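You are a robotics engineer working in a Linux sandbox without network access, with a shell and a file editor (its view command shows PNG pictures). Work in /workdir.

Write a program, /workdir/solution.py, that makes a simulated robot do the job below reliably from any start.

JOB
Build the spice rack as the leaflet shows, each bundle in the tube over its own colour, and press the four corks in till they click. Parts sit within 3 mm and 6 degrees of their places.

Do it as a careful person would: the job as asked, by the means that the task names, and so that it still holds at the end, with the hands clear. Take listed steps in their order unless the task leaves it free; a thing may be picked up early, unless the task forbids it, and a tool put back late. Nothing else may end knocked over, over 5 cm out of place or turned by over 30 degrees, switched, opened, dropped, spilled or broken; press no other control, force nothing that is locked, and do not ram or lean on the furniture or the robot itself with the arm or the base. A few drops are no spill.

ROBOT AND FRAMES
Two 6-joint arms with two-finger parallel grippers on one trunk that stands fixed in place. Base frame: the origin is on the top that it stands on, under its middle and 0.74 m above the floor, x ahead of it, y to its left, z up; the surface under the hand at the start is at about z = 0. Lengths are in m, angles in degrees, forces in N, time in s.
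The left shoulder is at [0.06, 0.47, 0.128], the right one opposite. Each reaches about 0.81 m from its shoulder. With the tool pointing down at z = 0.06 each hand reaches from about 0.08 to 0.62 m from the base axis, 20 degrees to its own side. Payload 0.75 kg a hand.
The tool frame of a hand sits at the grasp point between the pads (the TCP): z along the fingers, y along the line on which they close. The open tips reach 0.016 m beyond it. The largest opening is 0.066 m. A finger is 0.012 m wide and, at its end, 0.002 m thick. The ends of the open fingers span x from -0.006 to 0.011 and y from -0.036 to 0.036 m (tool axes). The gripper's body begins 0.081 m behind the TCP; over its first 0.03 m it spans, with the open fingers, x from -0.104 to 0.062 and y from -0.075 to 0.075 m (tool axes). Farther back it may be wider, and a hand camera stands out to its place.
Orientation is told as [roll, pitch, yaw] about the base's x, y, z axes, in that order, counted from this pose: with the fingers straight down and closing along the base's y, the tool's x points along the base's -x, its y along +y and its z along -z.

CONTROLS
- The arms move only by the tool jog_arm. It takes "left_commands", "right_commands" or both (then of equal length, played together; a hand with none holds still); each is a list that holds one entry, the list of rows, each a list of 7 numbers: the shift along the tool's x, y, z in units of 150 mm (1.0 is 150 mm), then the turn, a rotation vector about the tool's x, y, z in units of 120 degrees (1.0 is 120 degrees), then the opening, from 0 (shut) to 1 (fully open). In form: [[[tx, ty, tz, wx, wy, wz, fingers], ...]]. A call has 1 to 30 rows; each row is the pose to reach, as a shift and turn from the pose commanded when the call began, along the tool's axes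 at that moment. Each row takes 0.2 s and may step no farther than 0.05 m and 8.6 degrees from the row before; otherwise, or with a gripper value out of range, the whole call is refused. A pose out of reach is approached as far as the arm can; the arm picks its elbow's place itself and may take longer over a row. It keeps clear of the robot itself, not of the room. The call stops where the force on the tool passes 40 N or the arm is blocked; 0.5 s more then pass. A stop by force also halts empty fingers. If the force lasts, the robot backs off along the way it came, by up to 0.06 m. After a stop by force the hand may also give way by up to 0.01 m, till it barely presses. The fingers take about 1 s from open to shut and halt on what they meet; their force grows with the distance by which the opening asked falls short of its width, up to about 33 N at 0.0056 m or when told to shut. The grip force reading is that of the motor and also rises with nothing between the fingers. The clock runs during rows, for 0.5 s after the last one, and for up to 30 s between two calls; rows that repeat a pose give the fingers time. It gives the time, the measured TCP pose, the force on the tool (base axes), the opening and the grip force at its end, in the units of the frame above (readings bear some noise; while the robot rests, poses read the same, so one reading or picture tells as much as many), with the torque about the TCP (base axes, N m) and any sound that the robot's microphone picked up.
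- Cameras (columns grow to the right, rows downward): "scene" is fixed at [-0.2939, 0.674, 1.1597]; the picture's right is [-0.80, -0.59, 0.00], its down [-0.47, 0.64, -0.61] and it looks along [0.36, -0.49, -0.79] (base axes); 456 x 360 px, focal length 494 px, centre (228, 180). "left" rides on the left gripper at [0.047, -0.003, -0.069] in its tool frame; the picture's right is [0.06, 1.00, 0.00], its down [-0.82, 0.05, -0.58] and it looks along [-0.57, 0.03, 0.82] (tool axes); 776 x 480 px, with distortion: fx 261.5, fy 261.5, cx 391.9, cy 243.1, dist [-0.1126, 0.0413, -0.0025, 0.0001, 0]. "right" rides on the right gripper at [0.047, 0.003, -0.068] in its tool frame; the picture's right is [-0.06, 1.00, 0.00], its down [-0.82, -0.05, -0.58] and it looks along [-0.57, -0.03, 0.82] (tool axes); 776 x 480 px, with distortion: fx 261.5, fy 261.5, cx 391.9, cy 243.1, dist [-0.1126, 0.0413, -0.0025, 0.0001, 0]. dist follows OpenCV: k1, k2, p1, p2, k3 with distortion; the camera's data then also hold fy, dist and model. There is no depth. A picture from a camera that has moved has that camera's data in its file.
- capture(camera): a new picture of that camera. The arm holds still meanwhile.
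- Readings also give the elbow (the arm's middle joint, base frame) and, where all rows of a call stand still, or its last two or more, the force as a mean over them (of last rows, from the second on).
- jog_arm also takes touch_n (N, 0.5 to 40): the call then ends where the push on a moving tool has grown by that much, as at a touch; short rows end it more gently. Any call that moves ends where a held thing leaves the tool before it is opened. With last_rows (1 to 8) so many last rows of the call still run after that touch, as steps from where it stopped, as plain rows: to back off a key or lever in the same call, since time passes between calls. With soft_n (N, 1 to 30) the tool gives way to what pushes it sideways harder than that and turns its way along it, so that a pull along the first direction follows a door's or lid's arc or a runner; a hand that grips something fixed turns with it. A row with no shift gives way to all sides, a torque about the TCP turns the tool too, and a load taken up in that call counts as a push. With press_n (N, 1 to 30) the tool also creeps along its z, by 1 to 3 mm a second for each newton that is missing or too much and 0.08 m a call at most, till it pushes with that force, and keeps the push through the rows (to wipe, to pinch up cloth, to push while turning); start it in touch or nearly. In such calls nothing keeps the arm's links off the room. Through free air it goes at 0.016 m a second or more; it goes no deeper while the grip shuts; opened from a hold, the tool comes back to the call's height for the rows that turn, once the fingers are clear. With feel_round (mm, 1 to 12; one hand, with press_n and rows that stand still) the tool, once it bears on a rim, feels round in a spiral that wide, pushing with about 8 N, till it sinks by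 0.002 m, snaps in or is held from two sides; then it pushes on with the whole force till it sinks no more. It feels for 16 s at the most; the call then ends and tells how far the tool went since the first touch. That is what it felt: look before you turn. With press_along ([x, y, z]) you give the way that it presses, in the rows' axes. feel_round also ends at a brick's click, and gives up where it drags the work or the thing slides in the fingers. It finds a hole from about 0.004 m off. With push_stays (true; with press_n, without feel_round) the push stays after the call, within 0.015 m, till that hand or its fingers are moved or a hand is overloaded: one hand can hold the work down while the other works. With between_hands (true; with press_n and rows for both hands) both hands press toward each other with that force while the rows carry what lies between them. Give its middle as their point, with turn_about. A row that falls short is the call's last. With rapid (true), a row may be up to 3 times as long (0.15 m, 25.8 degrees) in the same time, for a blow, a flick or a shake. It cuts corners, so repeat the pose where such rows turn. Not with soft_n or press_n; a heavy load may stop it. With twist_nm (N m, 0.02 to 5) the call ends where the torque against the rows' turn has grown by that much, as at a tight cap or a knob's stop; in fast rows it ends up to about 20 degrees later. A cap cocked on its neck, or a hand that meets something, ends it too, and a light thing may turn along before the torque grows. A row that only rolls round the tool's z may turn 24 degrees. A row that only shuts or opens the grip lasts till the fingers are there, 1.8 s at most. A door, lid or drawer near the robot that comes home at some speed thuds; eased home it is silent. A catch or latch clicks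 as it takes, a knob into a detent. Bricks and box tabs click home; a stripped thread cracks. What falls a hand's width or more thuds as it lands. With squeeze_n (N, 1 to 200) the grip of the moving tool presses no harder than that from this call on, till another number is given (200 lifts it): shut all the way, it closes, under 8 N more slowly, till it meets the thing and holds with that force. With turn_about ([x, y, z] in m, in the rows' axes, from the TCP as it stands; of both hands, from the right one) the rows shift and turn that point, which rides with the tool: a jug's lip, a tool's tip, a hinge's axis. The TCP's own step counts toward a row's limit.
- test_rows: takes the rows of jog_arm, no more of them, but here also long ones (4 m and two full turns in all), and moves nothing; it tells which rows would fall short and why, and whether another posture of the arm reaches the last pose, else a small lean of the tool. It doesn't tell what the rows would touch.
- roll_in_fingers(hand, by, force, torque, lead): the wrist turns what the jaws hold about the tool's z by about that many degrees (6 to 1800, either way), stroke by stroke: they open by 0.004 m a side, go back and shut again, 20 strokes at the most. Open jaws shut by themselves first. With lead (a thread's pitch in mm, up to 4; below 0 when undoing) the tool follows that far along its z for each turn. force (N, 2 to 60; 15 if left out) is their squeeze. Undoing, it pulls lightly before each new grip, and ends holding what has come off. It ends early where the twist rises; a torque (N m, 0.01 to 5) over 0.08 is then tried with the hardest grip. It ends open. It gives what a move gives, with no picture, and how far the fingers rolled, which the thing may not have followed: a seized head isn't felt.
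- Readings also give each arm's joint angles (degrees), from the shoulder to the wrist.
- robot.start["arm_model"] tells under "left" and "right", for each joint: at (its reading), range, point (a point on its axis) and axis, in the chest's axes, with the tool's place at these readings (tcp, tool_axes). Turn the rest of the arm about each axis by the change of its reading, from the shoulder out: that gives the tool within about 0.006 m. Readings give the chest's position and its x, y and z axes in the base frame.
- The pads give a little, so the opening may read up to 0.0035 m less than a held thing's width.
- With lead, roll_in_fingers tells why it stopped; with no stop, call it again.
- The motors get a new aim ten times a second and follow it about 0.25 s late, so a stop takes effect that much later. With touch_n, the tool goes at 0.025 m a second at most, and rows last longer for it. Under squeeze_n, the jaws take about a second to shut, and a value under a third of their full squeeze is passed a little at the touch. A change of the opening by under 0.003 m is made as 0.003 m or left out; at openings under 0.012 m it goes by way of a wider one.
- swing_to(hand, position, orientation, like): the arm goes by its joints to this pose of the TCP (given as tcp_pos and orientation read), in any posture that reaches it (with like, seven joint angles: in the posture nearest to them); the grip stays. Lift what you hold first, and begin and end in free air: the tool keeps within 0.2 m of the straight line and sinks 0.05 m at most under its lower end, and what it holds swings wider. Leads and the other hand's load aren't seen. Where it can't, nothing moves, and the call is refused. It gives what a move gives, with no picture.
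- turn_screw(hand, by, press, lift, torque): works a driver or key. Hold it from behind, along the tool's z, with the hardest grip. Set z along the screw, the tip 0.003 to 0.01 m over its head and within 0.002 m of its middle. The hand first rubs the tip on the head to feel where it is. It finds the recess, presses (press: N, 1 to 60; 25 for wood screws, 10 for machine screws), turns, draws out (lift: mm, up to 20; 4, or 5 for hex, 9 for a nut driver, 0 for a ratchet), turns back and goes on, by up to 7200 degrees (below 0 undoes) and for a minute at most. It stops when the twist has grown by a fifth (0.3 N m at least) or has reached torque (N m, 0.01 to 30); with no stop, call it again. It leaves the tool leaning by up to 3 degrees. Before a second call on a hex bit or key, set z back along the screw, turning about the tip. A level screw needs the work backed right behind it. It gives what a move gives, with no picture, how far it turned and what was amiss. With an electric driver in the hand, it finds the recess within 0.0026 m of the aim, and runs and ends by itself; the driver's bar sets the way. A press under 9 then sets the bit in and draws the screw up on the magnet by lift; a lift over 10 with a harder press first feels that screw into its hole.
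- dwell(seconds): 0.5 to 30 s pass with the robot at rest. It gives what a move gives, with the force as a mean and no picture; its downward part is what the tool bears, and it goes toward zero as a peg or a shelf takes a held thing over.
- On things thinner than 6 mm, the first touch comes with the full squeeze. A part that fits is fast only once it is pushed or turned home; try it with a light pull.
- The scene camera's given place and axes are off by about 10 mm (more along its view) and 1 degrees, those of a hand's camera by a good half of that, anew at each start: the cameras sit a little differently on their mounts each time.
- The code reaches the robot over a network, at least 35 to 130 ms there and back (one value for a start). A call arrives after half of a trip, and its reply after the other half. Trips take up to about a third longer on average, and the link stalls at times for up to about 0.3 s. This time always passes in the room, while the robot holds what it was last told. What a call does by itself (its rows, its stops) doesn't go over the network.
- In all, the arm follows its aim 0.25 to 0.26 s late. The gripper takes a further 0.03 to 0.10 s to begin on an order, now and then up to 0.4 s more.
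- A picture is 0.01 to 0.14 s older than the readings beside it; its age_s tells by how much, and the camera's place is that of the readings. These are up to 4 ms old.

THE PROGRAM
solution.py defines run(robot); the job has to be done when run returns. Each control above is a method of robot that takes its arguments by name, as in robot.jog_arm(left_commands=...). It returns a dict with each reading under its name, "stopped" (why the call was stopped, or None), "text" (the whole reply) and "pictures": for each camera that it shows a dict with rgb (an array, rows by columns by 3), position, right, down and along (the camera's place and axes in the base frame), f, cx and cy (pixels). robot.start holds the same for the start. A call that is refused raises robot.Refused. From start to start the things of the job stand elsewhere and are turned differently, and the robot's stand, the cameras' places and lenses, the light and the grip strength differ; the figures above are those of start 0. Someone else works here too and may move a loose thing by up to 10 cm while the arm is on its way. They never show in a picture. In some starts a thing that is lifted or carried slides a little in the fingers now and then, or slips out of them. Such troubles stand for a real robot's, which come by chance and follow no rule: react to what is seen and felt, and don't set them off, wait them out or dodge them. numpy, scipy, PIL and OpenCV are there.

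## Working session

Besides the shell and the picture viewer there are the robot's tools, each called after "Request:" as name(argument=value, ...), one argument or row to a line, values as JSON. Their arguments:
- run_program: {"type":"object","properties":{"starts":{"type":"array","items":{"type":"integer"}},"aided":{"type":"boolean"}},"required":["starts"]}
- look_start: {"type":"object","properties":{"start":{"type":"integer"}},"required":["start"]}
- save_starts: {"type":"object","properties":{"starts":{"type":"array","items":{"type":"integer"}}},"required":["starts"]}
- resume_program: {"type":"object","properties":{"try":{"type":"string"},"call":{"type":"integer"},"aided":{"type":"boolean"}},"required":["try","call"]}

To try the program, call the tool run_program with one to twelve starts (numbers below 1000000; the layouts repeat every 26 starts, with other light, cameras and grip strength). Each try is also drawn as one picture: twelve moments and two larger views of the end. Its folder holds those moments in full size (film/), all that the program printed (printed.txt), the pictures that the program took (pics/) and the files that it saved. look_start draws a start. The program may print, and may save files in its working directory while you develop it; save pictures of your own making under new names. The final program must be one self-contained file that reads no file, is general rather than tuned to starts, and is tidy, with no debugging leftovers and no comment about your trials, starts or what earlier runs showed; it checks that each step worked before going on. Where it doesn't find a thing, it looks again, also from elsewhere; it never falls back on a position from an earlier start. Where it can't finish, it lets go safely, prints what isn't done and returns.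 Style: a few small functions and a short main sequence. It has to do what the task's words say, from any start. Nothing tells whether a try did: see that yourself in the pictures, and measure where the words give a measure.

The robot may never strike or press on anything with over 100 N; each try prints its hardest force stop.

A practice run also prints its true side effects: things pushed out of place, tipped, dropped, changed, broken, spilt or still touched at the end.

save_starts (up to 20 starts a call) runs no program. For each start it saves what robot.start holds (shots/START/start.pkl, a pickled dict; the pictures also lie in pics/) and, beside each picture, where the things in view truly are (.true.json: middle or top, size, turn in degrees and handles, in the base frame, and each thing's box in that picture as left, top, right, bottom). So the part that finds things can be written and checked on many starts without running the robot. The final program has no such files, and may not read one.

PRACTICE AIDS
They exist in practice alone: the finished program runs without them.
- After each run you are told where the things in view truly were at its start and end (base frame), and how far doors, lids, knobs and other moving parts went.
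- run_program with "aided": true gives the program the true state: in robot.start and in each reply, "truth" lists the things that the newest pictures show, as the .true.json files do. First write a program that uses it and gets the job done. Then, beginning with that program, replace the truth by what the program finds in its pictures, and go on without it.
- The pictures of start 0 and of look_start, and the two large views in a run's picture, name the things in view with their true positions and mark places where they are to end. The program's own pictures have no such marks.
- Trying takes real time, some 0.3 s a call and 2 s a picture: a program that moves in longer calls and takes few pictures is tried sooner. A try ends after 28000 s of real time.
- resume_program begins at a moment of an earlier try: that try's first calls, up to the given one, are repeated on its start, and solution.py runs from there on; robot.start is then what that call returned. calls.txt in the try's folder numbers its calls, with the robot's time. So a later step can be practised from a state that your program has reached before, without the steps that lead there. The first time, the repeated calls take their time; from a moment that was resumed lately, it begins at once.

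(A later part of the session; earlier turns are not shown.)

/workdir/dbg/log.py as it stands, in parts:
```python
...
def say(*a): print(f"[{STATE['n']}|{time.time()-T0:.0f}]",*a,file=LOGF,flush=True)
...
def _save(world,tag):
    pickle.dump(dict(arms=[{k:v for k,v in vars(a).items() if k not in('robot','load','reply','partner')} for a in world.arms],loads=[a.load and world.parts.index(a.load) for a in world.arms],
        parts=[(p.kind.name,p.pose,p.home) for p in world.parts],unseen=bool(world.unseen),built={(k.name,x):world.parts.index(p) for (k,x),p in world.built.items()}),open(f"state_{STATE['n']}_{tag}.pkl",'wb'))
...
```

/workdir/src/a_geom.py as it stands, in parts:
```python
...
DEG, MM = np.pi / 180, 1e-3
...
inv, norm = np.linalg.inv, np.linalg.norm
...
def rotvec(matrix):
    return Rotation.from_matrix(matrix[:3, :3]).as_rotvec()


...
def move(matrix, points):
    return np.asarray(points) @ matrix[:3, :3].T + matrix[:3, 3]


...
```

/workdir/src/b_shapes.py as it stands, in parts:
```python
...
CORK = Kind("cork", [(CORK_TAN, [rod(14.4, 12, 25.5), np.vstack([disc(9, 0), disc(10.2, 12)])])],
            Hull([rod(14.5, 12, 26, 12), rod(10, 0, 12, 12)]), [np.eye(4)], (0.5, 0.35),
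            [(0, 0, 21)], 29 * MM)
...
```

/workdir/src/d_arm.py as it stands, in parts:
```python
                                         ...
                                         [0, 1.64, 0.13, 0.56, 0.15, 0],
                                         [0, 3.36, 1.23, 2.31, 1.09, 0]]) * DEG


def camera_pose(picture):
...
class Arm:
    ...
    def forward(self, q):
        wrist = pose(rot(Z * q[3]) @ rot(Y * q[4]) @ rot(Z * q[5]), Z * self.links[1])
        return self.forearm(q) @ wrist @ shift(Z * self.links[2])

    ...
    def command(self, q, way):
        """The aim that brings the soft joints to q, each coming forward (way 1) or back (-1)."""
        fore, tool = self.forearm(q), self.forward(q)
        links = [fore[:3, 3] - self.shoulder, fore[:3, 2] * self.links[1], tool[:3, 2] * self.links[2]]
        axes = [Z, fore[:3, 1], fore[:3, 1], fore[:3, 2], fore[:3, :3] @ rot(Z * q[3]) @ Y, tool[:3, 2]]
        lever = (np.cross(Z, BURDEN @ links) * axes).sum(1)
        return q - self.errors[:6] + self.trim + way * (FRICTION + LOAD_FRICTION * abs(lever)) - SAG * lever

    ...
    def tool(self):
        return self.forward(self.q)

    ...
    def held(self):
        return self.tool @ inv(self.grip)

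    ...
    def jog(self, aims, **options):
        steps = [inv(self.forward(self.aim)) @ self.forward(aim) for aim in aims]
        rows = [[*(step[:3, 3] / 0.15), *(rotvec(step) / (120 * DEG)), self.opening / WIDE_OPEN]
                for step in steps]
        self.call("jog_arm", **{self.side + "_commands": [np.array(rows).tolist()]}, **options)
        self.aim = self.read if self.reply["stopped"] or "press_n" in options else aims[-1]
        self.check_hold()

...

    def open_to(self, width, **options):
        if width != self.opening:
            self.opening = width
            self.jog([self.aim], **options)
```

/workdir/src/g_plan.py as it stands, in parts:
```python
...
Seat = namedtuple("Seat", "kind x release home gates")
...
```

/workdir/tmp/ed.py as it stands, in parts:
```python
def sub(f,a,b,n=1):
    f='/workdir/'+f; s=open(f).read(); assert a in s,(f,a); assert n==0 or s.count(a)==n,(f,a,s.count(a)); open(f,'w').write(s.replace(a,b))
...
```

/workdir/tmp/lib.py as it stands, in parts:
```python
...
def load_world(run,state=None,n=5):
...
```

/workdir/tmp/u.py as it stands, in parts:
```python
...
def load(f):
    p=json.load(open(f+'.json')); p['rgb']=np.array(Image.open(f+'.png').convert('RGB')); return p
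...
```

```bash
cd /workdir && cat src/h_work.py src/i_job.py; cat dbg/log.py dbg/stiff.py dbg/resume.py; cat build.py res.py lg.sh
```

```text
# ---------------------------------------------------------------- watching the other hand

def lookouts(world, arm, rims, body, swept):
    """Two postures, clear of the swept bodies, from which the arm sees the rims and the body."""
    def clarity(q):
        camera = arm.camera(q - arm.errors[:6])
        own = np.concatenate([blocks, planes_of(arm.fingers(arm.forward(q), WIDE_OPEN))])
        seen = [(in_frame(camera, points) & in_sight(camera[:3, 3], points, planes)).mean() for points, planes in
                ((ring, np.concatenate([own, planes_of([body])])), *((half, own) for half in halves))]
        ray = camera[:3, 3] - centre
        return seen[0] * (seen[1] * seen[2]) ** 0.5 / norm(ray) ** 0.5 \
            * (1 - abs(q[3]) / 15) * (1.3 - abs(unit(ray)[2] - 0.65))

    def worth(pair):
        (a, azimuth_a, clarity_a), (b, azimuth_b, clarity_b) = pair
        return clarity_a * clarity_b * min(abs(np.sin(azimuth_a - azimuth_b)), 0.9) / (10 + abs(a - b).sum())

    other, skin, options = arm.partner, skin_of([body]), []
    halves = np.array_split(skin[np.argsort(skin[:, 2])][::len(skin) // 40 + 1], 2)
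    ring = np.vstack([point + disc(17, z, 0, 8) for point in rims for z in (1, 12)])
    blocks = planes_of(world.things() + other.bodies(other.q)[:4])
    centre = (np.mean(rims, 0) + skin.mean(0)) / 2
    distance = 0.13 + 0.5 * norm(np.vstack([skin, rims]) - centre, axis=1).max()
    for azimuth in np.arange(0, 360, 15) * DEG:
        tools = [looking(arm, centre, azimuth, slant * DEG, distance + more, roll)
                 for slant in (35, 45, 55, 65) for more in (0, 0.04, 0.09, 0.15) for roll in (0, np.pi)]
        here = [(q, azimuth, clarity(q)) for q in world.postures(arm, tools, swept)]
        options += sorted(here, key=lambda option: -option[2])[:4]
    pairs = [(a[0], b[0]) for a, b in sorted(itertools.combinations(options, 2), key=worth, reverse=True)]
    if not pairs:
        raise Trouble("there is nowhere to watch from")
    planes = world.obstacles(arm)
    return next((pair for pair in pairs[:25] if world.clear_way(arm, pair, planes)), pairs[0])


def anchored(world, view):
    """The view, with its camera's pose put right by how it shows the foot."""
    held = [(arm.load.kind.hull, arm.held) for arm in world.arms if arm.load]
    found = fit([view.behind(world.things(world.foot) + held)], FOOT.look, world.foot.pose,
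                (1.5, 1.5, 1.5, 0.4, 0.4, 0.4), shift(view.eye))
    if found.score > FOOT.sure[1]:
        view.camera = world.foot.pose @ inv(found.pose) @ view.camera
        view.eye = view.camera[:3, 3]
    return view


def watch(world, arm, postures):
    views = []
    arm.open_to(WIDE_OPEN)
    for q in sorted(postures, key=lambda q: abs(q - arm.q).sum()):
        if abs(q - arm.q).max() > 2 * DEG:
            world.travel(arm, q)
        views.append(world.view(arm))
    return [anchored(world, view) for view in views]


def in_air(look):
    """The look of a part against any background."""
    return [(paint._replace(edge=None) if paint.edge in (REDDER, YELLOWER) else paint, pieces)
            for paint, pieces in look]


def measure_held(world, arm, views):
    """Finds how the part sits in the fingers."""
    kind = arm.load.kind
    views, fits = [view.behind(world.things()) for view in views], []
    for swivel in (0, 3, -3, 6, -6, 10, -10, 15, -15):
        guess = arm.tool @ pose(rot(Y * swivel * DEG)) @ inv(arm.grip)
        fits.append(fit(views, in_air(kind.look), guess, (3, 2, 3, 2, 4, 2), arm.tool, WIDE_SPANS[1:]))
        found = max(fits, key=lambda one: one.score)
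        if found.score > 0.75:
            break
    if found.score < kind.sure[1]:
        raise Trouble(f"the {kind.name} cannot be made out in the fingers")
    arm.grip = inv(found.pose) @ arm.tool


def rims_of(world, seat):
    """The first rims that the seat's part meets, as (the part that has it, its point on that part)."""
    if seat.kind is POST:
        return [(world.foot, np.array([seat.x, 0, 33]) * MM)]
    if seat.kind is RAIL:
        return [(world.built[POST, x], Z * 0.1) for x in POST_HOLES]
    if seat.kind is TUBE:
        rail = world.built[RAIL, 0]
        return [(rail, np.array([seat.x * np.sign(rail.pose[:, 0] @ world.foot.pose[:, 0]), 0, 15]) * MM)]
    return [(world.built[TUBE, seat.x], Z * 0.16)]


def measure_seat(world, arm, views, seat, goal):
    """The goal, put right by where the pictures show the rims."""
    rims = []
    for guide, point in rims_of(world, seat):
        clear = [view.behind([(arm.load.kind.hull, arm.held), *world.things(guide)]) for view in views]
        sway = 0.4 if guide.kind is FOOT else 1
        seen = fit(clear, guide.kind.look, guide.pose, (2, 2, 1.5, sway, sway, 0.5), shift(move(guide.pose, point)))
        if seen.score < guide.kind.sure[1]:
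            raise Trouble(f"the {guide.kind.name} is no longer where it stood")
        rims.append(move(seen.pose, point))
    turn = np.arctan(np.tan(bearing(rims[1] - rims[0]) - bearing(goal[:, 0]))) if len(rims) > 1 else 0
    return pose(rot(Z * turn) @ goal[:3, :3], np.mean(rims, 0) - Z * gate_heights(seat)[0])


# ---------------------------------------------------------------- picking and placing

def pick(world, plan):
    arm, part = plan.arm, plan.part
    world.park(arm.partner)
    arm.open_to(WIDE_OPEN)
    world.travel(arm, plan.above)
    view = world.view(arm).behind(world.things(part))
    part.pose, score, _ = fit([view], part.kind.look, plan.lying, (3, 3, 0.3, 0.1, 0.1, 2), shift(part.middle))
    if score < part.kind.sure[1]:
        raise Trouble(f"the {part.kind.name} is no longer where it lay")
    grasp = part.pose @ plan.grip
    arm.open_to(plan.opening)
    arm.steer(shift(Z * 0.03) @ grasp, 0.0012, pace=0.008)
    arm.steer(grasp, 0.0015, 2)
    arm.open_to(0, squeeze_n=200)
    arm.load, arm.grip = part, inv(part.pose) @ shift(Z * (arm.tool - grasp)[2, 3]) @ grasp
    if not arm.holding:
        let_go(arm, part.pose)
        raise Trouble(f"the {part.kind.name} could not be gripped")
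    arm.glide(shift(Z * RISE) @ grasp)


def tool_over(arm, goal, height):
    return shift(Z * height) @ goal @ arm.grip


def carry(world, arm, goal, entry):
    path = strain(arm, way_in(arm.grip, goal, entry))[1]
    if not path:
        raise Trouble(f"the {arm.side} arm cannot bring the {arm.load.kind.name} there")
    world.travel(arm, path[0])
    return path


def let_go(arm, where):
    part, arm.load = arm.load, None
    part.pose = where
    arm.open_to(release_opening(part.kind))
    arm.glide(arm.tool @ shift(-Z * BACK_OFF))
    arm.glide(shift(Z * 0.03) @ arm.tool)


def lay_down(world, arm, goal):
    carry(world, arm, goal, RISE - HOVER)
    arm.steer(tool_over(arm, goal, 0.012), 0.002, pace=0.006)
    arm.glide(tool_over(arm, goal, -0.001), 0.002)
    let_go(arm, goal)


def lower(arm, goal, height):
    """Lowers the part to this height over its goal. Tells whether it got there."""
    while (now := (arm.held - goal)[2, 3]) > max(height, 0) + 0.002:
        target = max(now - 0.012, height)
        arm.glide(tool_over(arm, goal, target), 0.003)
        if (arm.held - goal)[2, 3] > max(target, 0) + 0.6 * (now - target):
            return False
    return True


def peck(arm, goal, height):
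    """One try, with a light touch, at the rim this far over the goal. Tells whether the part went in."""
    arm.steer(tool_over(arm, goal, height + 0.005), tries=2)
    arm.stir(shift(Z * (height - 0.004)) @ goal, 0.004)
    return (arm.held - goal)[2, 3] < height - 0.0022


def descend(arm, goal, heights):
    """Eases the part down through the rims at these heights. Tells whether it got to its goal."""
    return all(any(peck(arm, goal, height) for _ in range(1 + 2 * (height < heights[0])))
               and lower(arm, goal, max(below, -0.002))
               for height, below in zip(heights, [*np.add(heights[1:], 0.008), -1]))


def insert(world, arm, seat, goal, spots):
    """Brings the held part into its seat; where it lands on a rim, lifts it and measures anew."""
    heights = gate_heights(seat)
    for _ in range(8):
        views = watch(world, arm.partner, spots)
        measure_held(world, arm, views)
        goal = measure_seat(world, arm, views, seat, goal)
        if descend(arm, goal, heights):
            measure_held(world, arm, watch(world, arm.partner, spots))
            if abs((arm.held - goal)[2, 3]) < 0.003:
                return goal
        arm.glide(shift(Z * (heights[0] + 0.008 - (arm.held - goal)[2, 3])) @ arm.tool, 0.004)
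        arm.steer(tool_over(arm, goal, heights[0] + 0.014), 0.002)
    raise Trouble(f"the {seat.kind.name} does not go in")


def confirm(world, part, seat, views):
    """Notes the part as built in, if the pictures show it in its seat."""
    glass = [guide for guide, _ in rims_of(world, seat) if guide.kind is TUBE]
    views = [view.behind(world.things(part, *glass)) for view in views]
    found = fit(views, in_air(part.kind.look), part.pose, (2, 2, 2, 2, 2, 1), shift(part.middle))
    if found.score < part.kind.sure[1]:
        raise Trouble(f"the {part.kind.name} is not in its seat")
    part.home, world.built[seat.kind, seat.x] = True, part


def place(world, plan):
    arm, part, seat, goal = plan.arm, plan.part, plan.seat, plan.goal
    entry = gate_heights(seat)[0]
    swept = [body for q in carry(world, arm, goal, entry) for body in arm.bodies(q)]
    arm.steer(tool_over(arm, goal, entry + 0.014), 0.002)
    rims = [move(guide.pose, point) for guide, point in rims_of(world, seat)]
    spots = lookouts(world, arm.partner, rims, (seat.kind.hull, arm.held), swept)
    with contextlib.suppress(Lost):
        goal = insert(world, arm, seat, goal, spots)
    let_go(arm, shift(Z * (seat.home - seat.release) * MM) @ goal)
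    confirm(world, part, seat, watch(world, arm.partner, spots))


def transfer(world, plan):
    pick(world, plan)
    if plan.seat:
        place(world, plan)
    else:
        lay_down(world, plan.arm, plan.goal)


def free_hands(world):
    """Lays what a hand still holds back where it was taken, and parks both hands."""
    for arm in sorted(world.arms, key=lambda arm: arm.holding):
        with contextlib.suppress(Trouble):
            if arm.holding:
                lay_down(world, arm, arm.load.pose)
        if not arm.holding:
            arm.load = None
            world.park(arm)


# ---------------------------------------------------------------- the job

def bundle_order(world):
    """The bundles in the order of the colours that the foot's labels show."""
    colours = []
    for label in LABELS:
        spots = [(view, move(found.pose, (label + 3 * label.mean(0)) / 4)) for view, _, found in world.sightings]
        colours.append(np.median([colour_measures(remap(view.rgb, view.pixel(points)[None]))[0, :, :2]
                                  for view, points in spots if view.sees(points).all()], (0, 1)))
    unlikeness = [[norm(colour - paint.mean[:2]) for paint in SPICES.values()] for colour in colours]
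    return [list(BUNDLES.values())[i] for i in linear_sum_assignment(unlikeness)[1]]


def leaflet_steps(world):
    """The seats, step by step. The tubes go in from the far end, so that none is in the next one's way."""
    tubes = [part.middle for part in world.parts if part.kind is TUBE]
    arm = min(world.arms, key=lambda arm: norm(arm.shoulder - tubes, axis=1).sum())
    far_first = sorted(SOCKETS, key=lambda x: -norm(move(world.foot.pose, X * x * MM) - arm.shoulder))
    return [[Seat(POST, x, 13, 13, (33,)) for x in POST_HOLES],
            [Seat(RAIL, 0, 93, 93, (113,))],
            *([Seat(TUBE, x, 13, 13, (108, 33))] for x in far_first),
            [Seat(kind, x, 70, 16, (173,)) for kind, x in zip(bundle_order(world), SOCKETS)],
            [Seat(CORK, x, 163, 161, (173,)) for x in SOCKETS]]


def clear_site(world, steps):
    """Lays aside what the hands could hardly take once the rack stands."""
    site = copy.copy(world)
    site.parts = [part for part in world.parts if part.home] + [Part(SITE, world.foot.pose)]
    seats = {seat.kind: seat for step in steps[2:] for seat in step}
    for part in world.parts:
        if part.kind in seats and not part.home and norm(part.middle - world.foot.middle) < 0.25:
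            easiest = cheapest(pick_options(site, part, anywhere(part.kind)))
            if not easiest or easiest.cost > EASY:
                if plan := plan_shifting(world, part, seats[part.kind]):
                    transfer(world, plan)


def unfilled(world, seats):
    return [seat for seat in seats if (seat.kind, seat.x) not in world.built]


def build(world, steps):
    for step in steps:
        while seats := unfilled(world, step):
            transfer(world, plan_next(world, seats))


def work(world, steps):
    """Builds the rack. After a setback it frees the hands, looks everything over again and goes on."""
    while True:
        try:
            clear_site(world, steps)
            return build(world, steps)
        except Trouble as trouble:
            print(f"Setback: {trouble}.")
            world.setbacks += 1
            if world.setbacks > 12:
                raise
        free_hands(world)
        follow_foot(world)
        survey(world)


def run(robot):
    world = World(robot)
    try:
        calibrate(world)
        survey(world)
        work(world, leaflet_steps(world))
    except Trouble as trouble:
        print(f"Not done: {trouble}.")
    free_hands(world)
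import pickle,time,os,functools,traceback
np.set_printoptions(precision=1,suppress=True,linewidth=200)
LOGF=open('log.txt','w'); T0=time.time(); STATE={'n':0,'fit':0,'quiet':0,'caps':0}
def say(*a): print(f"[{STATE['n']}|{time.time()-T0:.0f}]",*a,file=LOGF,flush=True)
def _show(v,look,M,s=2,pad=25):
    ol=v.outline(look,M)
    if not ol: return np.zeros((20,20,3),np.uint8)
    uv=np.vstack([o[2] for o in ol]); h,w=v.rgb.shape[:2]
    x0,y0=np.maximum(uv.min(0)-pad,0).astype(int); x1,y1=np.minimum(uv.max(0)+pad,(w,h)).astype(int)
    im=cv2.resize(np.clip(v.rgb[y0:y1,x0:x1]*1.4,0,255).astype(np.uint8),None,fx=s,fy=s,interpolation=cv2.INTER_CUBIC)
    for a,b in uv: cv2.circle(im,(int((a-x0+.5)*s),int((b-y0+.5)*s)),0,(0,255,255),-1)
    return im[::-1,::-1] if v.camera[2,1]>0 else im
def _name(look):
    return next((k.name for k in [FOOT,LEAFLET]+[k for k,_ in KIT] if k.look[0][1] is look[0][1]),'?')
_fit=fit
def fit(views,look,guess,spread,frame=None,*a,**k):
    f=_fit(views,look,guess,spread,frame,*a,**k)
    if 'fits' in STATE: STATE['fits']=STATE['fits'][-12:]+[(f,views,look,guess,spread,frame)]
    if not STATE['quiet']: _logfit(f,views,look,guess,spread,frame)
    return f
def _logfit(f,views,look,guess,spread,frame,note=''):
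    if 1:
        STATE['fit']+=1; fr=guess[:3,3] if frame is None else frame[:3,3]
        say('  fit#%d'%STATE['fit'],_name(look),'%.2f'%f.score,'d',(move(f.pose@inv(guess),fr)-fr)*1000,rotvec(f.pose@inv(guess))/DEG,note,'sd',np.sqrt(np.diag(f.cover))/np.repeat([MM,DEG],3))
        ims=[_show(v,look,f.pose) for v in views]; H=max(i.shape[0] for i in ims)
        cv2.imwrite('fit%03d.jpg'%STATE['fit'],np.hstack([np.pad(i,((0,H-i.shape[0]),(0,3),(0,0))) for i in ims])[...,::-1])
        pickle.dump(([(v.tag,v.camera,v.blocks,v.table_colour) for v in views],_name(look),guess,spread,frame,f.pose),open('fit%03d.pkl'%STATE['fit'],'wb'))
def _wrap(name,quiet=False,after=None):
    fn=globals()[name]
    def w(*a,**k):
        say(name); STATE['quiet']+=quiet
        try: r=fn(*a,**k)
        except Trouble as e: say(name,'TROUBLE',e); raise
        finally: STATE['quiet']-=quiet
        if after: after(r,*a)
        return r
    globals()[name]=w
def _save(world,tag):
    pickle.dump(dict(arms=[{k:v for k,v in vars(a).items() if k not in('robot','load','reply','partner')} for a in world.arms],loads=[a.load and world.parts.index(a.load) for a in world.arms],
        parts=[(p.kind.name,p.pose,p.home) for p in world.parts],unseen=bool(world.unseen),built={(k.name,x):world.parts.index(p) for (k,x),p in world.built.items()}),open(f"state_{STATE['n']}_{tag}.pkl",'wb'))
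def _load(world,f):
    d=pickle.load(open(f,'rb')); K={k.name:k for k in [FOOT,LEAFLET]+[k for k,_ in KIT]}
    world.parts=[Part(K[n],p,h) for n,p,h in d['parts']]; world.foot=world.parts[0]; world.unseen=world.unseen if d['unseen'] else []
    world.built={(K[k],x):world.parts[i] for (k,x),i in d.get('built',{}).items()}
    for a,v,l in zip(world.arms,d['arms'],d['loads']): vars(a).update(v); a.load=None if l is None else world.parts[l]
_wrap('calibrate',True,lambda r,w:say('misfit',adjust(w),np.array([s.found.score*100 for s in w.sightings]).round().astype(int),[a.errors[:6]/DEG for a in w.arms]))
_wrap('survey',True,lambda r,w:(say(' '.join(p.kind.name[:4]+'%.0f,%.0f'%tuple(p.middle[:2]*1000) for p in w.parts)),_save(w,'survey')))
def _plan(w,p):
    say('plan',p.part.kind.name,p.seat.x if p.seat else 'TABLE %s'%(p.goal[:2,3]*1000).round(),p.arm.side,'cost %.1f'%p.cost,'open',round(p.opening*1000),'from',p.part.middle*1000,'above',(p.above/DEG).round(),'toolz',(p.goal@p.grip)[:3,2]*10,'toolx',(p.goal@p.grip)[:3,0]*10,'grip',p.grip[:3,3]*1000)
_transfer=transfer
def transfer(w,p):
    _plan(w,p)
    try: _transfer(w,p)
    except Trouble as e: say('TROUBLE',e); raise
    _save(w,'placed'); STATE['done']=STATE.get('done',0)+1
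    if STATE['done']>=globals().get('NSTOP',99): raise SystemExit
_wrap('lookouts',False,lambda r,w,arm,pts,*a:say('eyes',[(arm.camera(q)[:3,3]-np.mean(pts,0))*1000 for q in r]))
_glide=Arm.glide
def glide(self,goal,*a,**k):
    _glide(self,goal,*a,**k); e=(self.tool-goal)[:3,3]*1000; s=''
    if self.load: s=f"tip {(self.tool@inv(self.grip)-goal@inv(self.grip))[:3,3]*1000} z {(self.tool@inv(self.grip))[2,3]*1000:.1f}"
    say('  glide',self.side[0],'z%.1f'%(goal[2,3]*1000),'err',e,rotvec(self.tool@inv(goal))/DEG,s,'lead',(self.aim-self.read)/DEG,'w%.1f'%(self.width*1000),self.reply['stopped'] or '')
Arm.glide=glide
_peck=peck
def peck(arm,goal,h):
    r=_peck(arm,goal,h); say('PECK',arm.load.kind.name,'%.0f'%(h*1000),r,((arm.held-goal)[:3,3]-Z*h)*1000); return r
_mh=measure_held
def measure_held(world,arm,views):
    g=arm.held; STATE['quiet']+=1; STATE['fits']=[]
    try: _mh(world,arm,views)
    finally:
        STATE['quiet']-=1; a=max(STATE['fits'],key=lambda a:a[0].score); _logfit(*a[:3],g,a[4],None,' '.join('%.0f'%(a[0].score*100) for a in STATE['fits']))
_lower=lower
def lower(arm,goal,h,*a):
    r=_lower(arm,goal,h,*a); say('LOWER',r,(arm.held-goal)[:3,3]*1000); return r
class Spy:
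    def __init__(s,r): s.r=r; s.start=r.start; s.Refused=r.Refused
    def __getattr__(s,n):
        def f(**k):
            try: r=getattr(s.r,n)(**k)
            except s.r.Refused as e: say('REFUSED',n,e); raise
            STATE['n']+=1
            if n=='capture':
                STATE['truth']=r.get('truth'); STATE['pic']=f"{STATE['n']:03d}_{k['camera']}"; p=r['pictures'][k['camera']]
                pickle.dump({**{a:b for a,b in p.items() if a!='rgb'},'sig':p['rgb'][::40,::40].copy()},open('p'+STATE['pic']+'.pkl','wb'))
            extra=[l for l in r['text'].split('\n') if not l.startswith(('left_','right_','time_s','chest','stopped')) and 'joints allow' not in l]
            if n!='capture' and (r['stopped'] or 'press_n' in k or 'sound' in r['text']): say('  ',n,{a:b for a,b in k.items() if 'commands' not in a},(r['stopped'] or '')[17:90],extra)
            return r
        return f
_view=World.view
def view(self,arm):
    v=_view(self,arm); v.tag=STATE['pic']
    if not STATE['quiet']: say('  view',v.tag)
    return v
World.view=view
_run=run
def run(robot):
    try: _run(Spy(robot))
    except Exception: say(traceback.format_exc()); print(traceback.format_exc()[-100:])
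def work(world,steps):
    data=[]; K=np.array([43,265,227,10,37,10.])
    for arm,x,tilt in((world.arms[1],46,0),(world.arms[0],-46,20*DEG)):
        world.park(arm.partner)
        spot=move(world.foot.pose,np.array([x,28,33])*MM)
        axes=leaning(bearing(spot-arm.shoulder),tilt); tool=pose(axes,spot-axes[:,2]*.016)
        world.travel(arm,strain(arm,[shift(Z*.06)@tool,tool])[1][0]); arm.open_to(0,squeeze_n=200)
        arm.steer(shift(Z*.006)@tool); arm.glide(shift(-Z*.004)@tool,.002)
        q=arm.q; base=arm.aim
        tip=lambda q:move(arm.forward(q),Z*.016)
        J=np.transpose([(tip(q+d)-tip(q))*1e5 for d in np.eye(6)/1e5])
        for F in([0,0,-5],[0,0,-10],[0,0,-15],[0,0,-20],[3,0,-20],[0,3,-20],[-3,0,-20],[0,-3,-20],[0,0,-25],[0,0,-30],[0,0,-15],[0,0,0]):
            goal=base+J.T@F/K
            arm.jog(list(np.linspace(arm.aim,goal,5)[1:])+[goal]*2)
            r=arm.reply; data.append((arm.side,arm.aim,arm.read,arm.errors,r[arm.side+'_force'],r[arm.side+'_wrist_torque']))
            say('PUSH',F,r[arm.side+'_force'],r[arm.side+'_wrist_torque'],'tip',(tip(arm.q)-tip(q))*1000,'dq',(arm.q-q)/DEG,r['stopped'])
        say(list(r.keys()),r['text'][-300:])
        arm.glide(shift(Z*.06)@tool)
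    pickle.dump(data,open('stiff.pkl','wb'))

def _run(robot):
    robot.start=pickle.load(open('/workdir/shots/5/start.pkl','rb')); world=World(robot); _load(world,'/workdir/runs/018_start5/state_92_survey.pkl'); STATE['n']=92; STATE['world']=world
    globals()['bundle_order']=lambda w:list(BUNDLES.values())
    across=skin_of([p.body for p in world.parts])[:,1]; world.strip=across.min()-.04,across.max()+.04
    work(world,leaflet_steps(world))
    free_hands(world)
import glob,sys
s=''.join(open(f).read() for f in sorted(glob.glob('/workdir/src/*.py')))
for d in sys.argv[1:]: s+='\n\n'+open(f'/workdir/dbg/{d}.py').read()
open('/workdir/solution.py','w').write(s); compile(s,'solution.py','exec'); print(len(s.splitlines()),'lines')
"""res.py RUN CALL [dbg...]: builds a solution that resumes from the state saved at that call"""
import glob,sys,subprocess
f=glob.glob(f'/workdir/runs/{sys.argv[1]}*/state_{sys.argv[2]}_*.pkl')[0]; n=int(f.split('/')[3].split('start')[1].split('_')[0])
open('/workdir/dbg/resume.py','w').write(f'''
def _run(robot):
    robot.start=pickle.load(open('/workdir/shots/{n%26}/start.pkl','rb')); world=World(robot); _load(world,'{f}'); STATE['n']={sys.argv[2]}; STATE['world']=world
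    globals()['bundle_order']=lambda w:list(BUNDLES.values())
    across=skin_of([p.body for p in world.parts])[:,1]; world.strip=across.min()-.04,across.max()+.04
    work(world,leaflet_steps(world))
    free_hands(world)
''')
subprocess.run(['python','build.py','log','resume']+sys.argv[3:]); print(f)
#!/bin/bash
# compact view of a run's log
grep -v "glide\|  view\|stations\|plan_tr\|lookouts\|] pick$\|] place$\|  steps\|  joints\|eyes\|^ " runs/$1*/log.txt | sed 's/ sd \[.*//; s/ above \[[^]]*\]//; s/  */ /g' | cut -c1-${2:-150}
```

View /workdir/start0/pics/000_scene.png

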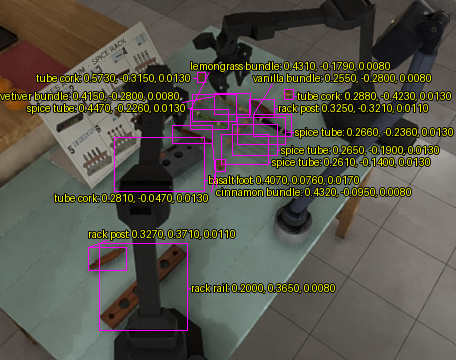

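```bash
cd /workdir && tail -30 runs/035_start5/log.txt | cut -c1-600; ls runs | tail -12; cat tmp/lib.py | head -80; cat tmp/ed.py
```

```text
[108|116] ['stopped', 'text', 'time_s', 'left_tcp_pos', 'left_orientation', 'left_force', 'left_mean force', 'left_wrist_torque', 'left_width', 'left_grasp_force', 'left_joint angles', 'left_elbow', 'right_tcp_pos', 'right_orientation', 'right_force', 'right_mean force', 'right_wrist_torque', 'right_width', 'right_grasp_force', 'right_joint angles', 'right_elbow', "right joints allow a turn about the tool's z of", 'chest position', 'chest axes', 'stops so far', 'truth', 'pictures'] _joint angles: [55.6, 30.0, 0.0, 81.1, 0.9, 70.0, -4.0]
right_elbow: [0.1742, -0.3041, 0.358]
right joints allow a turn about the tool's z of: [180.0, -170.0]
chest position: [0.0001, -0.0001, 0.128]
chest axes: [[1.0, 0.0, 0.0], [0.0, 1.0, 0.0], [0.0, 0.0, 1.0]]
stops so far: 1, the hardest at 40 N
[109|117]   glide r z109.0 err [ 0.7  0.5 10.6] [ 0.9 -0.9 -0. ]  lead [-0.2 -1.3 -0.8  0.4  0.3 -0.3] w0.0 
[113|123]   glide l z54.0 err [ 0.1 -0.4  0.5] [-0.2 -0.2  0. ]  lead [ 0.2 -0.1 -0.1 -0.3  0.   0.2] w0.0 
[114|124]   glide l z44.0 err [ 0.3 -0.2  7.3] [-0.2 -0.2  0.1]  lead [ 0.2  0.5  0.3 -0.4 -0.9  0.5] w0.0 
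[115|126] PUSH [0, 0, -5] [-2.6, 1.4, 18.4] [0.29, 0.12, 0.0] tip [ 0.  -0.  -0.1] dq [ 0.  -0.   0.1 -0.2 -0.2  0.2] None
[116|127] PUSH [0, 0, -10] [4.8, -10.3, 24.9] [0.41, 0.32, 0.06] tip [ 0.  -0.  -0.1] dq [ 0.  -0.   0.1 -0.2 -0.2  0.2] None
[117|129] PUSH [0, 0, -15] [8.6, -18.3, 28.1] [0.37, 0.2, 0.04] tip [ 0.   0.  -0.1] dq [ 0.1 -0.1  0.2 -0.3 -0.3  0.3] None
[118|131] PUSH [0, 0, -20] [6.5, -12.3, 24.7] [-0.36, -0.14, 0.05] tip [ 0.   0.  -0.1] dq [ 0.1 -0.1  0.2 -0.3 -0.3  0.3] None
[119|132] PUSH [3, 0, -20] [-4.3, -13.4, 27.8] [-0.25, 0.43, 0.12] tip [-0.1  0.2  0. ] dq [ 0.  -0.1  0.3 -0.1 -0.3  0. ] None
[120|134] PUSH [0, 3, -20] [0.1, -13.5, 25.2] [-0.91, -0.11, 0.14] tip [-0.4  0.9 -0. ] dq [ 0.  -0.2  0.3 -0.  -0.1  0.3] None
[121|135]    jog_arm {} (left hand): the force on the tool passed its limit at 40 N (the readings ['stops so far: 2, the hardest at 40 N']
[121|135] PUSH [-3, 0, -20] [-0.8, 1.0, 0.4] [0.13, 0.12, 0.04] tip [-2.   0.4  0.2] dq [-0.1 -0.2  0.3 -0.4  0.   0.4] stopped in row 6 (left hand): the force on the tool passed its limit at 40 N (the readings are from after the stop); the commanded pose is now the measured one
[122|137] PUSH [0, -3, -20] [7.8, -2.2, 20.5] [-0.14, -0.15, -0.01] tip [-2.1  0.4  0.1] dq [ 0.1 -0.3  0.5 -1.1 -0.3  0.6] None
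[123|139] PUSH [0, 0, -25] [6.1, -13.0, 22.1] [-0.82, -0.15, 0.1] tip [-2.4  0.8  0.2] dq [ 0.2 -0.3  0.5 -1.2 -0.2  0.9] None
[124|140]    jog_arm {} (left hand): the force on the tool passed its limit at 40 N (the readings ['stops so far: 3, the hardest at 40 N']
[124|140] PUSH [0, 0, -30] [0.4, 1.1, 2.6] [-0.01, 0.12, 0.03] tip [-2.2  1.1 -0. ] dq [ 0.1 -0.3  0.6 -0.9 -0.2  0.4] stopped in row 6 (left hand): the force on the tool passed its limit at 40 N (the readings are from after the stop); the commanded pose is now the measured one
[125|142] PUSH [0, 0, -15] [1.5, -6.2, 16.7] [-0.08, 0.19, 0.07] tip [-2.1  1.2 -0.1] dq [ 0.1 -0.3  0.5 -0.7 -0.1  0.3] None
[126|144] PUSH [0, 0, 0] [-7.4, 9.7, 2.8] [0.39, 0.25, 0.04] tip [-1.   0.3  0.1] dq [ 0.2 -0.2  0.3 -0.9 -0.3  1.2] None
[126|144] ['stopped', 'text', 'time_s', 'left_tcp_pos', 'left_orientation', 'left_force', 'left_mean force', 'left_wrist_torque', 'left_width', 'left_grasp_force', 'left_joint angles', 'left_elbow', 'right_tcp_pos', 'right_orientation', 'right_force', 'right_mean force', 'right_wrist_torque', 'right_width', 'right_grasp_force', 'right_joint angles', 'right_elbow', "left joints allow a turn about the tool's z of", 'chest position', 'chest axes', 'stops so far', 'truth', 'pictures'] joint angles: [19.6, -29.8, 0.0, 113.7, 1.1, 97.7, 16.0]
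right_elbow: [-0.032, -0.503, 0.4181]
left joints allow a turn about the tool's z of: [170.0, -170.0]
chest position: [0.0001, -0.0001, 0.128]
chest axes: [[1.0, 0.0, 0.0], [0.0, 1.0, 0.0], [0.0, 0.0, 1.0]]
stops so far: 3, the hardest at 40 N
[127|146]   glide l z108.0 err [ 1.3 -0.3 10.4] [-1.3 -0.7 -0.2]  lead [-0.3 -1.2 -1.1  0.3  0.8 -0.6] w0.0 
025_start5
026_start5
027_start5
027_start8
028_start5
029_start5
030_start5
031_start5
032_start5
033_start5
034_start5
035_start5
import glob,pickle,time,sys
for _f in sorted(glob.glob('/workdir/src/*.py')): exec(compile(open(_f).read(),_f,'exec'))
np.set_printoptions(precision=2,suppress=True,linewidth=170)
def show(v,look,M,s=3,pad=15,gain=1.3,box=None):
    ol=v.outline(look,M)
    if not ol: return np.zeros((20,20,3),np.uint8)
    uv=np.vstack([o[2] for o in ol]); h,w=v.rgb.shape[:2]
    x0,y0=np.maximum(uv.min(0)-pad,0).astype(int); x1,y1=np.minimum(uv.max(0)+pad,(w,h)).astype(int)
    if box: x0,y0,x1,y1=box
    im=cv2.resize(np.clip(v.rgb[y0:y1,x0:x1]*gain,0,255).astype(np.uint8),None,fx=s,fy=s,interpolation=cv2.INTER_CUBIC)
    for a,b in uv[::1 if s>=2 else 2]: cv2.circle(im,(int((a-x0+.5)*s),int((b-y0+.5)*s)),0 if s<4 else 1,(0,255,255),-1)
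    return im
def sheet(ims,out='/workdir/tmp/m.png',W=1500):
    from PIL import Image
    x=y=hh=0; pl=[]
    for im in ims:
        if x+im.shape[1]>W and x: x=0; y+=hh+3; hh=0
        pl.append((x,y,im)); x+=im.shape[1]+3; hh=max(hh,im.shape[0])
    S=Image.new('RGB',(W,y+hh))
    for x,y,im in pl: S.paste(Image.fromarray(im),(x,y))
    S.save(out)
def datasets(pat='runs/012_start*/log.pkl'):
    for f in sorted(glob.glob('/workdir/'+pat)):
        st,F,cal,LOG=pickle.load(open(f,'rb'))
        tf=[t for l in LOG[:10] for t in l['truth'] if 'foot' in t['name']][0]; d=np.r_[F[:2,3]-tf['centre'][:2],0]
        yield f.split('/')[3],st,F,cal,LOG,d
def fingers(T,w): return [(FINGER,T@pose(rot(Z*a))@shift(Y*w/2)) for a in(0,np.pi)]
def view(l,col=None,extra=[]):
    b=planes_of(fingers(l['T'][l['side']],l['w'][l['side']])+extra); b[...,3]-=.003
    return View(l['pic'],l['C'],b,col)
class FakeRobot:
    class Refused(Exception): pass
    def __init__(s,start): s.start=start
def restore(world,l):
    for a,r,w in zip(world.arms,l['read'],l['w']): a.read=r; a.width=w
    arm=[a for a in world.arms if a.side==l['side']][0]
    return arm,world.view_of(arm,l['pic'])
def load_world(run,state=None,n=5):
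    f=sorted(glob.glob(f'/workdir/runs/{run}*/state_*.pkl'),key=lambda f:int(f.split('_')[-2]))[-1] if state is None else glob.glob(f'/workdir/runs/{run}*/state_{state}_*.pkl')[0]
    n=int(f.split('/')[3].split('start')[1].split('_')[0])%26
    world=World(FakeRobot(pickle.load(open(f'/workdir/shots/{n}/start.pkl','rb'))))
    d=pickle.load(open(f,'rb')); K={k.name:k for k in [FOOT,LEAFLET]+[k for k,_ in KIT]}
    world.parts=[Part(K[n],p,h) for n,p,h in d['parts']]; world.foot=world.parts[0]; world.unseen=world.unseen if d['unseen'] else []
    world.built={(K[k],x):world.parts[i] for (k,x),i in d.get('built',{}).items()}
    for a,v,l in zip(world.arms,d['arms'],d['loads']): vars(a).update(v); a.load=None if l is None else world.parts[l]
    return world
def pic_path(run,tag):
    d=glob.glob(f'/workdir/runs/{run}*')[0]
    caps=[int(l.split()[0]) for l in open(d+'/calls.txt') if 'capture' in l]
    mine=sorted(glob.glob(d+'/p*_*.pkl'),key=lambda f:int(f.split('/p')[-1].split('_')[0])); pngs=sorted([f for f in glob.glob(d+'/pics/*.png') if '/000_' not in f],key=lambda f:int(f.split('/')[-1].split('_')[0]))
    return pngs[len(pngs)-len(mine)+mine.index(f'{d}/p{tag}.pkl')] if mine else f'{d}/pics/{tag}.png'
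def load_pic(run,tag):
    import json
    f=pic_path(run,tag); p=json.load(open(f[:-3]+'json')); p['rgb']=cv2.imread(f)[...,::-1]; return p
def load_fit(run,n):
    vs,name,guess,spread,frame,M=pickle.load(open(glob.glob(f'/workdir/runs/{run}*/fit{n:03d}.pkl')[0],'rb')); K={k.name:k for k in [FOOT,LEAFLET]+[k for k,_ in KIT]}
    return [View(load_pic(run,t),c,b,col) for t,c,b,col in vs],K[name],guess,spread,frame,M
def pic_view(world,run,tag):
    p=load_pic(run,tag); arm=world.arms['right' in tag]; T=camera_pose(p)@inv(arm.mount)
    arm.read=min(arm.postures(T,-1),key=lambda q:abs(q[3])); return world.view_of(arm,p)
def truth_world(n):
    import json
    T={}
    for f in glob.glob(f'/workdir/shots/{n}/pics/*.true.json'):
        for t in json.load(open(f))['things']: T[(t['name'],tuple(t['centre']))]=t
    w=World(FakeRobot(pickle.load(open(f'/workdir/shots/{n}/start.pkl','rb')))); w.unseen=[]
    K={'basalt foot':FOOT,'rack post':POST,'rack rail':RAIL,'spice tube':TUBE,'tube cork':CORK,**{k.name:k for k in BUNDLES.values()}}
    for (name,c),t in sorted(T.items()):
        k=K[name]; yaw=t['yaw']*DEG-(np.pi/2 if t['tilt']==90 else 0)
        p=Part(k,flat(0,0,yaw)@k.rests[0],k is FOOT); p.pose=shift(np.r_[np.array(c[:2])-p.middle[:2],0])@p.pose
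        w.parts.append(p)
        if k is FOOT: w.foot=p
    t=max([p for p in w.parts if p.kind is TUBE],key=lambda p:p.middle[0])
    w.parts.append(Part(LEAFLET,flat(t.middle[0]+.073,t.middle[1]+.25,0),True))
    across=skin_of([p.body for p in w.parts])[:,1]; w.strip=across.min()-.04,across.max()+.04
    return w
def sub(f,a,b,n=1):
    f='/workdir/'+f; s=open(f).read(); assert a in s,(f,a); assert n==0 or s.count(a)==n,(f,a,s.count(a)); open(f,'w').write(s.replace(a,b))
def between(f,a,b,new):
    f='/workdir/'+f; s=open(f).read(); i=s.index(a); j=s.index(b,i) if b else len(s); open(f,'w').write(s[:i]+new+s[j:])
```

```bash
cd /workdir && cat > tmp/kreg.py <<'E'
exec(open('/workdir/tmp/lib.py').read())
w=load_world('018',92)
D=pickle.load(open('runs/035_start5/stiff.pkl','rb'))
for side in('right','left'):
    arm=w.arms[side=='right']; rows=[]
    for s,aim,read,err,F,M in D:
        if s!=side: continue
        T=arm.forward(read)
        J=np.transpose([np.r_[(arm.forward(read+d)-T)[:3,3],rotvec(arm.forward(read+d)@inv(T))]*1e5 for d in np.eye(6)/1e5])
        tau=-J.T@np.r_[F,M]
        rows.append(np.r_[(aim-read)/DEG,tau])
    rows=np.array(rows); print(side, (read/DEG).round()); print(rows)
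    print('Jz',J[2],'\nJx',J[0],'\nJy',J[1])
    for j in range(6):
        ok=np.ones(len(rows),bool); ok[[9] if side=='right' else [6,9]]=False
        p=np.polyfit(rows[ok,j]*DEG,rows[ok,6+j],1); print(j,p,np.std(np.polyval(p,rows[ok,j]*DEG)-rows[ok,6+j]))
E
python tmp/kreg.py
```

```text
right [-60.  25.  92.   1.  42.   0.]
[[-0.21  0.85  0.17  0.16 -0.24 -0.24 -0.89  9.13  6.05 -0.31  0.07 -0.02]
 [-0.15  1.44  0.41  0.05 -0.1  -0.14  0.05 11.02  8.36 -0.1   1.06 -0.03]
 [-0.03  2.08  0.57 -0.27  0.15  0.21 -0.11 12.43  8.48 -0.22  0.63 -0.01]
 [-0.1   2.63  0.88 -0.06  0.19  0.06 -0.53 14.29  9.83 -0.3   0.84  0.02]
 [-1.84  2.63  0.66 -2.61 -0.2  -0.18 -5.36 17.3  12.53 -2.76  1.36 -0.2 ]
 [ 1.06  2.66  0.53  1.65 -0.5   0.13  3.73 13.65  7.91  1.85 -0.49  0.22]
 [ 1.73  2.82  0.75  2.26  1.02  0.4   5.06 12.59  9.02  2.45  1.33  0.26]
 [-1.27  2.74  0.99 -1.78  1.18 -0.19 -4.08 13.11  9.18 -2.    1.36 -0.11]
 [-0.14  3.22  1.12  0.04  0.35 -0.11 -0.17 16.23 11.68 -0.03  1.43  0.04]
 [ 0.    0.    0.    0.    0.    0.   -0.16  2.46  3.5  -0.12  1.28 -0.02]
 [-0.22  2.17  0.42  0.03  0.34 -0.18 -0.71  6.37  1.98 -0.24 -1.08 -0.01]
 [-0.24  0.54 -0.3   0.25 -0.14 -0.2   0.08 -1.79 -4.21 -0.03 -2.14 -0.01]]
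Jz [ 0.   -0.48 -0.28  0.    0.    0.  ] 
Jx [-0.4  -0.04 -0.17 -0.15 -0.11  0.  ] 
Jy [ 0.27 -0.06 -0.25  0.11 -0.16  0.  ]
0 [174.27   0.12] 0.3512590386643996
1 [281.97   0.67] 3.029136617951629
2 [574.42   1.7 ] 2.445029375782287
3 [61.6  -0.13] 0.17233296663749662
4 [56.48  0.22] 1.0152214824914332
5 [26.87  0.03] 0.08303286701863988
left [-60.  25.  92.   1.  42.   0.]
[[ 0.12  1.12  0.61 -0.21 -0.16  0.32  0.79  9.    5.05  0.1   0.49 -0.02]
 [ 0.12  1.69  1.04 -0.22  0.42  0.32  0.51 13.25 11.52  0.09  3.33  0.07]
 [ 0.07  2.31  1.35 -0.07  1.17  0.15  0.93 15.69 15.57  0.08  5.31  0.02]
 [ 0.07  2.88  1.78 -0.08  1.75  0.15  0.28 14.25 13.19  0.02  4.7   0.08]
 [ 1.92  2.88  1.62  1.84  1.26  0.47  5.31 15.11 12.41  1.75  3.76  0.29]
 [ 1.22  3.    1.94  0.88  2.34  0.18  3.35 14.77 13.11  1.13  4.81  0.28]
 [ 0.    0.    0.    0.    0.    0.    0.06 -0.07 -0.45  0.08 -0.38  0.05]
 [-1.04  3.03  1.27 -0.61  0.92 -0.16 -2.89 11.22  8.96 -0.88  2.68 -0.03]
 [ 0.    3.69  1.9   0.78  2.19 -0.47  0.57 13.29 12.85  0.39  4.99  0.2 ]
 [ 0.    0.    0.    0.    0.    0.   -0.49  1.23  0.57 -0.02 -0.02  0.06]
 [ 0.11  2.52  1.08  0.26  0.92  0.13  0.88  9.06  7.56  0.39  2.27  0.14]
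 [-0.    0.71 -0.05  0.51 -0.65 -0.7   0.72  0.03 -3.46  0.25 -2.53  0.04]]
Jz [ 0.   -0.52 -0.34  0.   -0.07  0.  ] 
Jx [ 0.44 -0.04 -0.16  0.12 -0.09  0.  ] 
Jy [0.26 0.07 0.28 0.07 0.16 0.  ]
0 [151.4    0.36] 0.28537530652705617
1 [202.07   3.16] 3.1751446977615405
2 [456.45  -0.31] 2.388959685799027
3 [52.07  0.05] 0.23443068837047798
4 [128.56   0.7 ] 1.0938875734412319
5 [3.52 0.1 ] 0.10708452637743784
```

```bash
cd /workdir && python - <<'E'
exec(open('tmp/ed.py').read())
sub('src/d_arm.py','''                                         [0, 3.36, 1.23, 2.31, 1.09, 0]]) * DEG
''','''                                         [0, 3.36, 1.23, 2.31, 1.09, 0]]) * DEG
STIFFNESS = np.array([170, 170, 250, 58, 58, 27])  # N m per radian
''')
sub('src/d_arm.py','''    def open_to(self, width, **options):''','''    def bear_down(self, point, force):
        """Pushes straight down with this force at a point that rides with the tool."""
        local = move(inv(self.tool), point)
        levers = np.array([(point - move(self.forward(self.q + tiny), local))[2] * 1e5 for tiny in np.eye(6) / 1e5])
        aim = self.command(self.q, np.clip(levers * force, -1, 1)) + levers * force / STIFFNESS
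        self.jog([*np.linspace(self.aim, aim, 5)[1:], aim, aim])

    def open_to(self, width, **options):''')
E
cat > dbg/cork.py <<'E'
_steps=leaflet_steps
def leaflet_steps(w):
    s=_steps(w); return s[:4]+[[Seat(CORK,t[0].x,163,161,(173,))] for t in s[2:4]]
_lg=let_go
def ramp(arm,point):
    t0=arm.tool
    for F in range(4,37,3):
        arm.bear_down(point,F); r=arm.reply
        say('PUSH',F,r[arm.side+'_mean force'],r[arm.side+'_wrist_torque'],'tip',(move(arm.tool@inv(t0),point)-point)*1000,r['stopped'],[k for k in r if 'sound' in k], 'click' in r['text'])
        if 'click' in r['text'] or r['stopped']: say(r['text'][-400:]); break
    arm.bear_down(point,0); say('PUSH 0',arm.reply[arm.side+'_mean force'],(move(arm.tool@inv(t0),point)-point)*1000)
def let_go(arm,where):
    if arm.load.kind is CORK and where[2,3]>.1:
        _save(STATE['world'],'cork')
        ramp(arm,arm.held[:3,3])
    _lg(arm,where)
E
python res.py 029 222 cork
```

```text
1552 lines
/workdir/runs/029_start5/state_222_placed.pkl
```

Request:
resume_program(
  try="029_start5",
  call=222,
  aided=true,
)

```text
start 5: the program ran to its end; ended at 578 s after 147 calls; force stops 1, the hardest at 40 N; side effects: rack cork1 is still touched; picture: runs/036_start5/film.png
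truly, at the start (base frame, m): basalt foot middle [0.298, -0.024, 0.017], turned -90.0 degrees; rack post middle [0.222, 0.263, 0.011], turned 19.0 degrees; rack post middle [0.231, -0.408, 0.011], turned -127.0 degrees; rack rail middle [0.328, 0.302, 0.008], turned 78.0 degrees; spice tube middle [0.215, -0.28, 0.013], turned 90.0 degrees; spice tube middle [0.215, -0.24, 0.013], turned 90.0 degrees; spice tube middle [0.2, -0.191, 0.013], turned 92.0 degrees; spice tube middle [0.395, -0.28, 0.013], turned 90.0 degrees; vanilla bundle middle [0.194, -0.326, 0.008], turned 82.0 degrees; cinnamon bundle middle [0.378, -0.2, 0.008], turned 91.0 degrees; lemongrass bundle middle [0.385, -0.236, 0.008], turned 88.0 degrees; vetiver bundle middle [0.384, -0.334, 0.008], turned 85.0 degrees; tube cork middle [0.32, -0.427, 0.013], turned 164.0 degrees; tube cork middle [0.49, -0.339, 0.013], turned 28.0 degrees; tube cork middle [0.404, 0.051, 0.013], turned 105.0 degrees; tube cork middle [0.213, 0.012, 0.013], turned -54.0 degrees
truly, at the end (base frame, m): basalt foot middle [0.298, -0.024, 0.017], turned -90.0 degrees; rack post middle [0.297, 0.085, 0.063], turned 23.0 degrees; rack post middle [0.299, -0.135, 0.063], turned -1.0 degrees; rack rail middle [0.298, -0.026, 0.101], turned -89.0 degrees; spice tube middle [0.297, -0.002, 0.093], turned -135.0 degrees; spice tube middle [0.436, -0.403, 0.013], turned 90.0 degrees; spice tube middle [0.2, -0.191, 0.013], turned 92.0 degrees; spice tube middle [0.297, 0.043, 0.093], turned 122.0 degrees; vanilla bundle middle [0.194, -0.326, 0.008], turned 82.0 degrees; cinnamon bundle middle [0.378, -0.2, 0.008], turned 91.0 degrees; lemongrass bundle middle [0.385, -0.236, 0.008], turned 88.0 degrees; vetiver bundle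 middle [0.384, -0.334, 0.008], turned 85.0 degrees; tube cork middle [0.297, 0.041, 0.174], turned -3.0 degrees; tube cork middle [0.49, -0.339, 0.013], turned 28.0 degrees; tube cork middle [0.404, 0.051, 0.013], turned 105.0 degrees; tube cork middle [0.213, 0.012, 0.013], turned -54.0 degrees
n k], 'click' in r['text'])
                 ~^^^^^^^^^^^^^^^^^^^^^^^^
KeyError: 'right_mean force'
```

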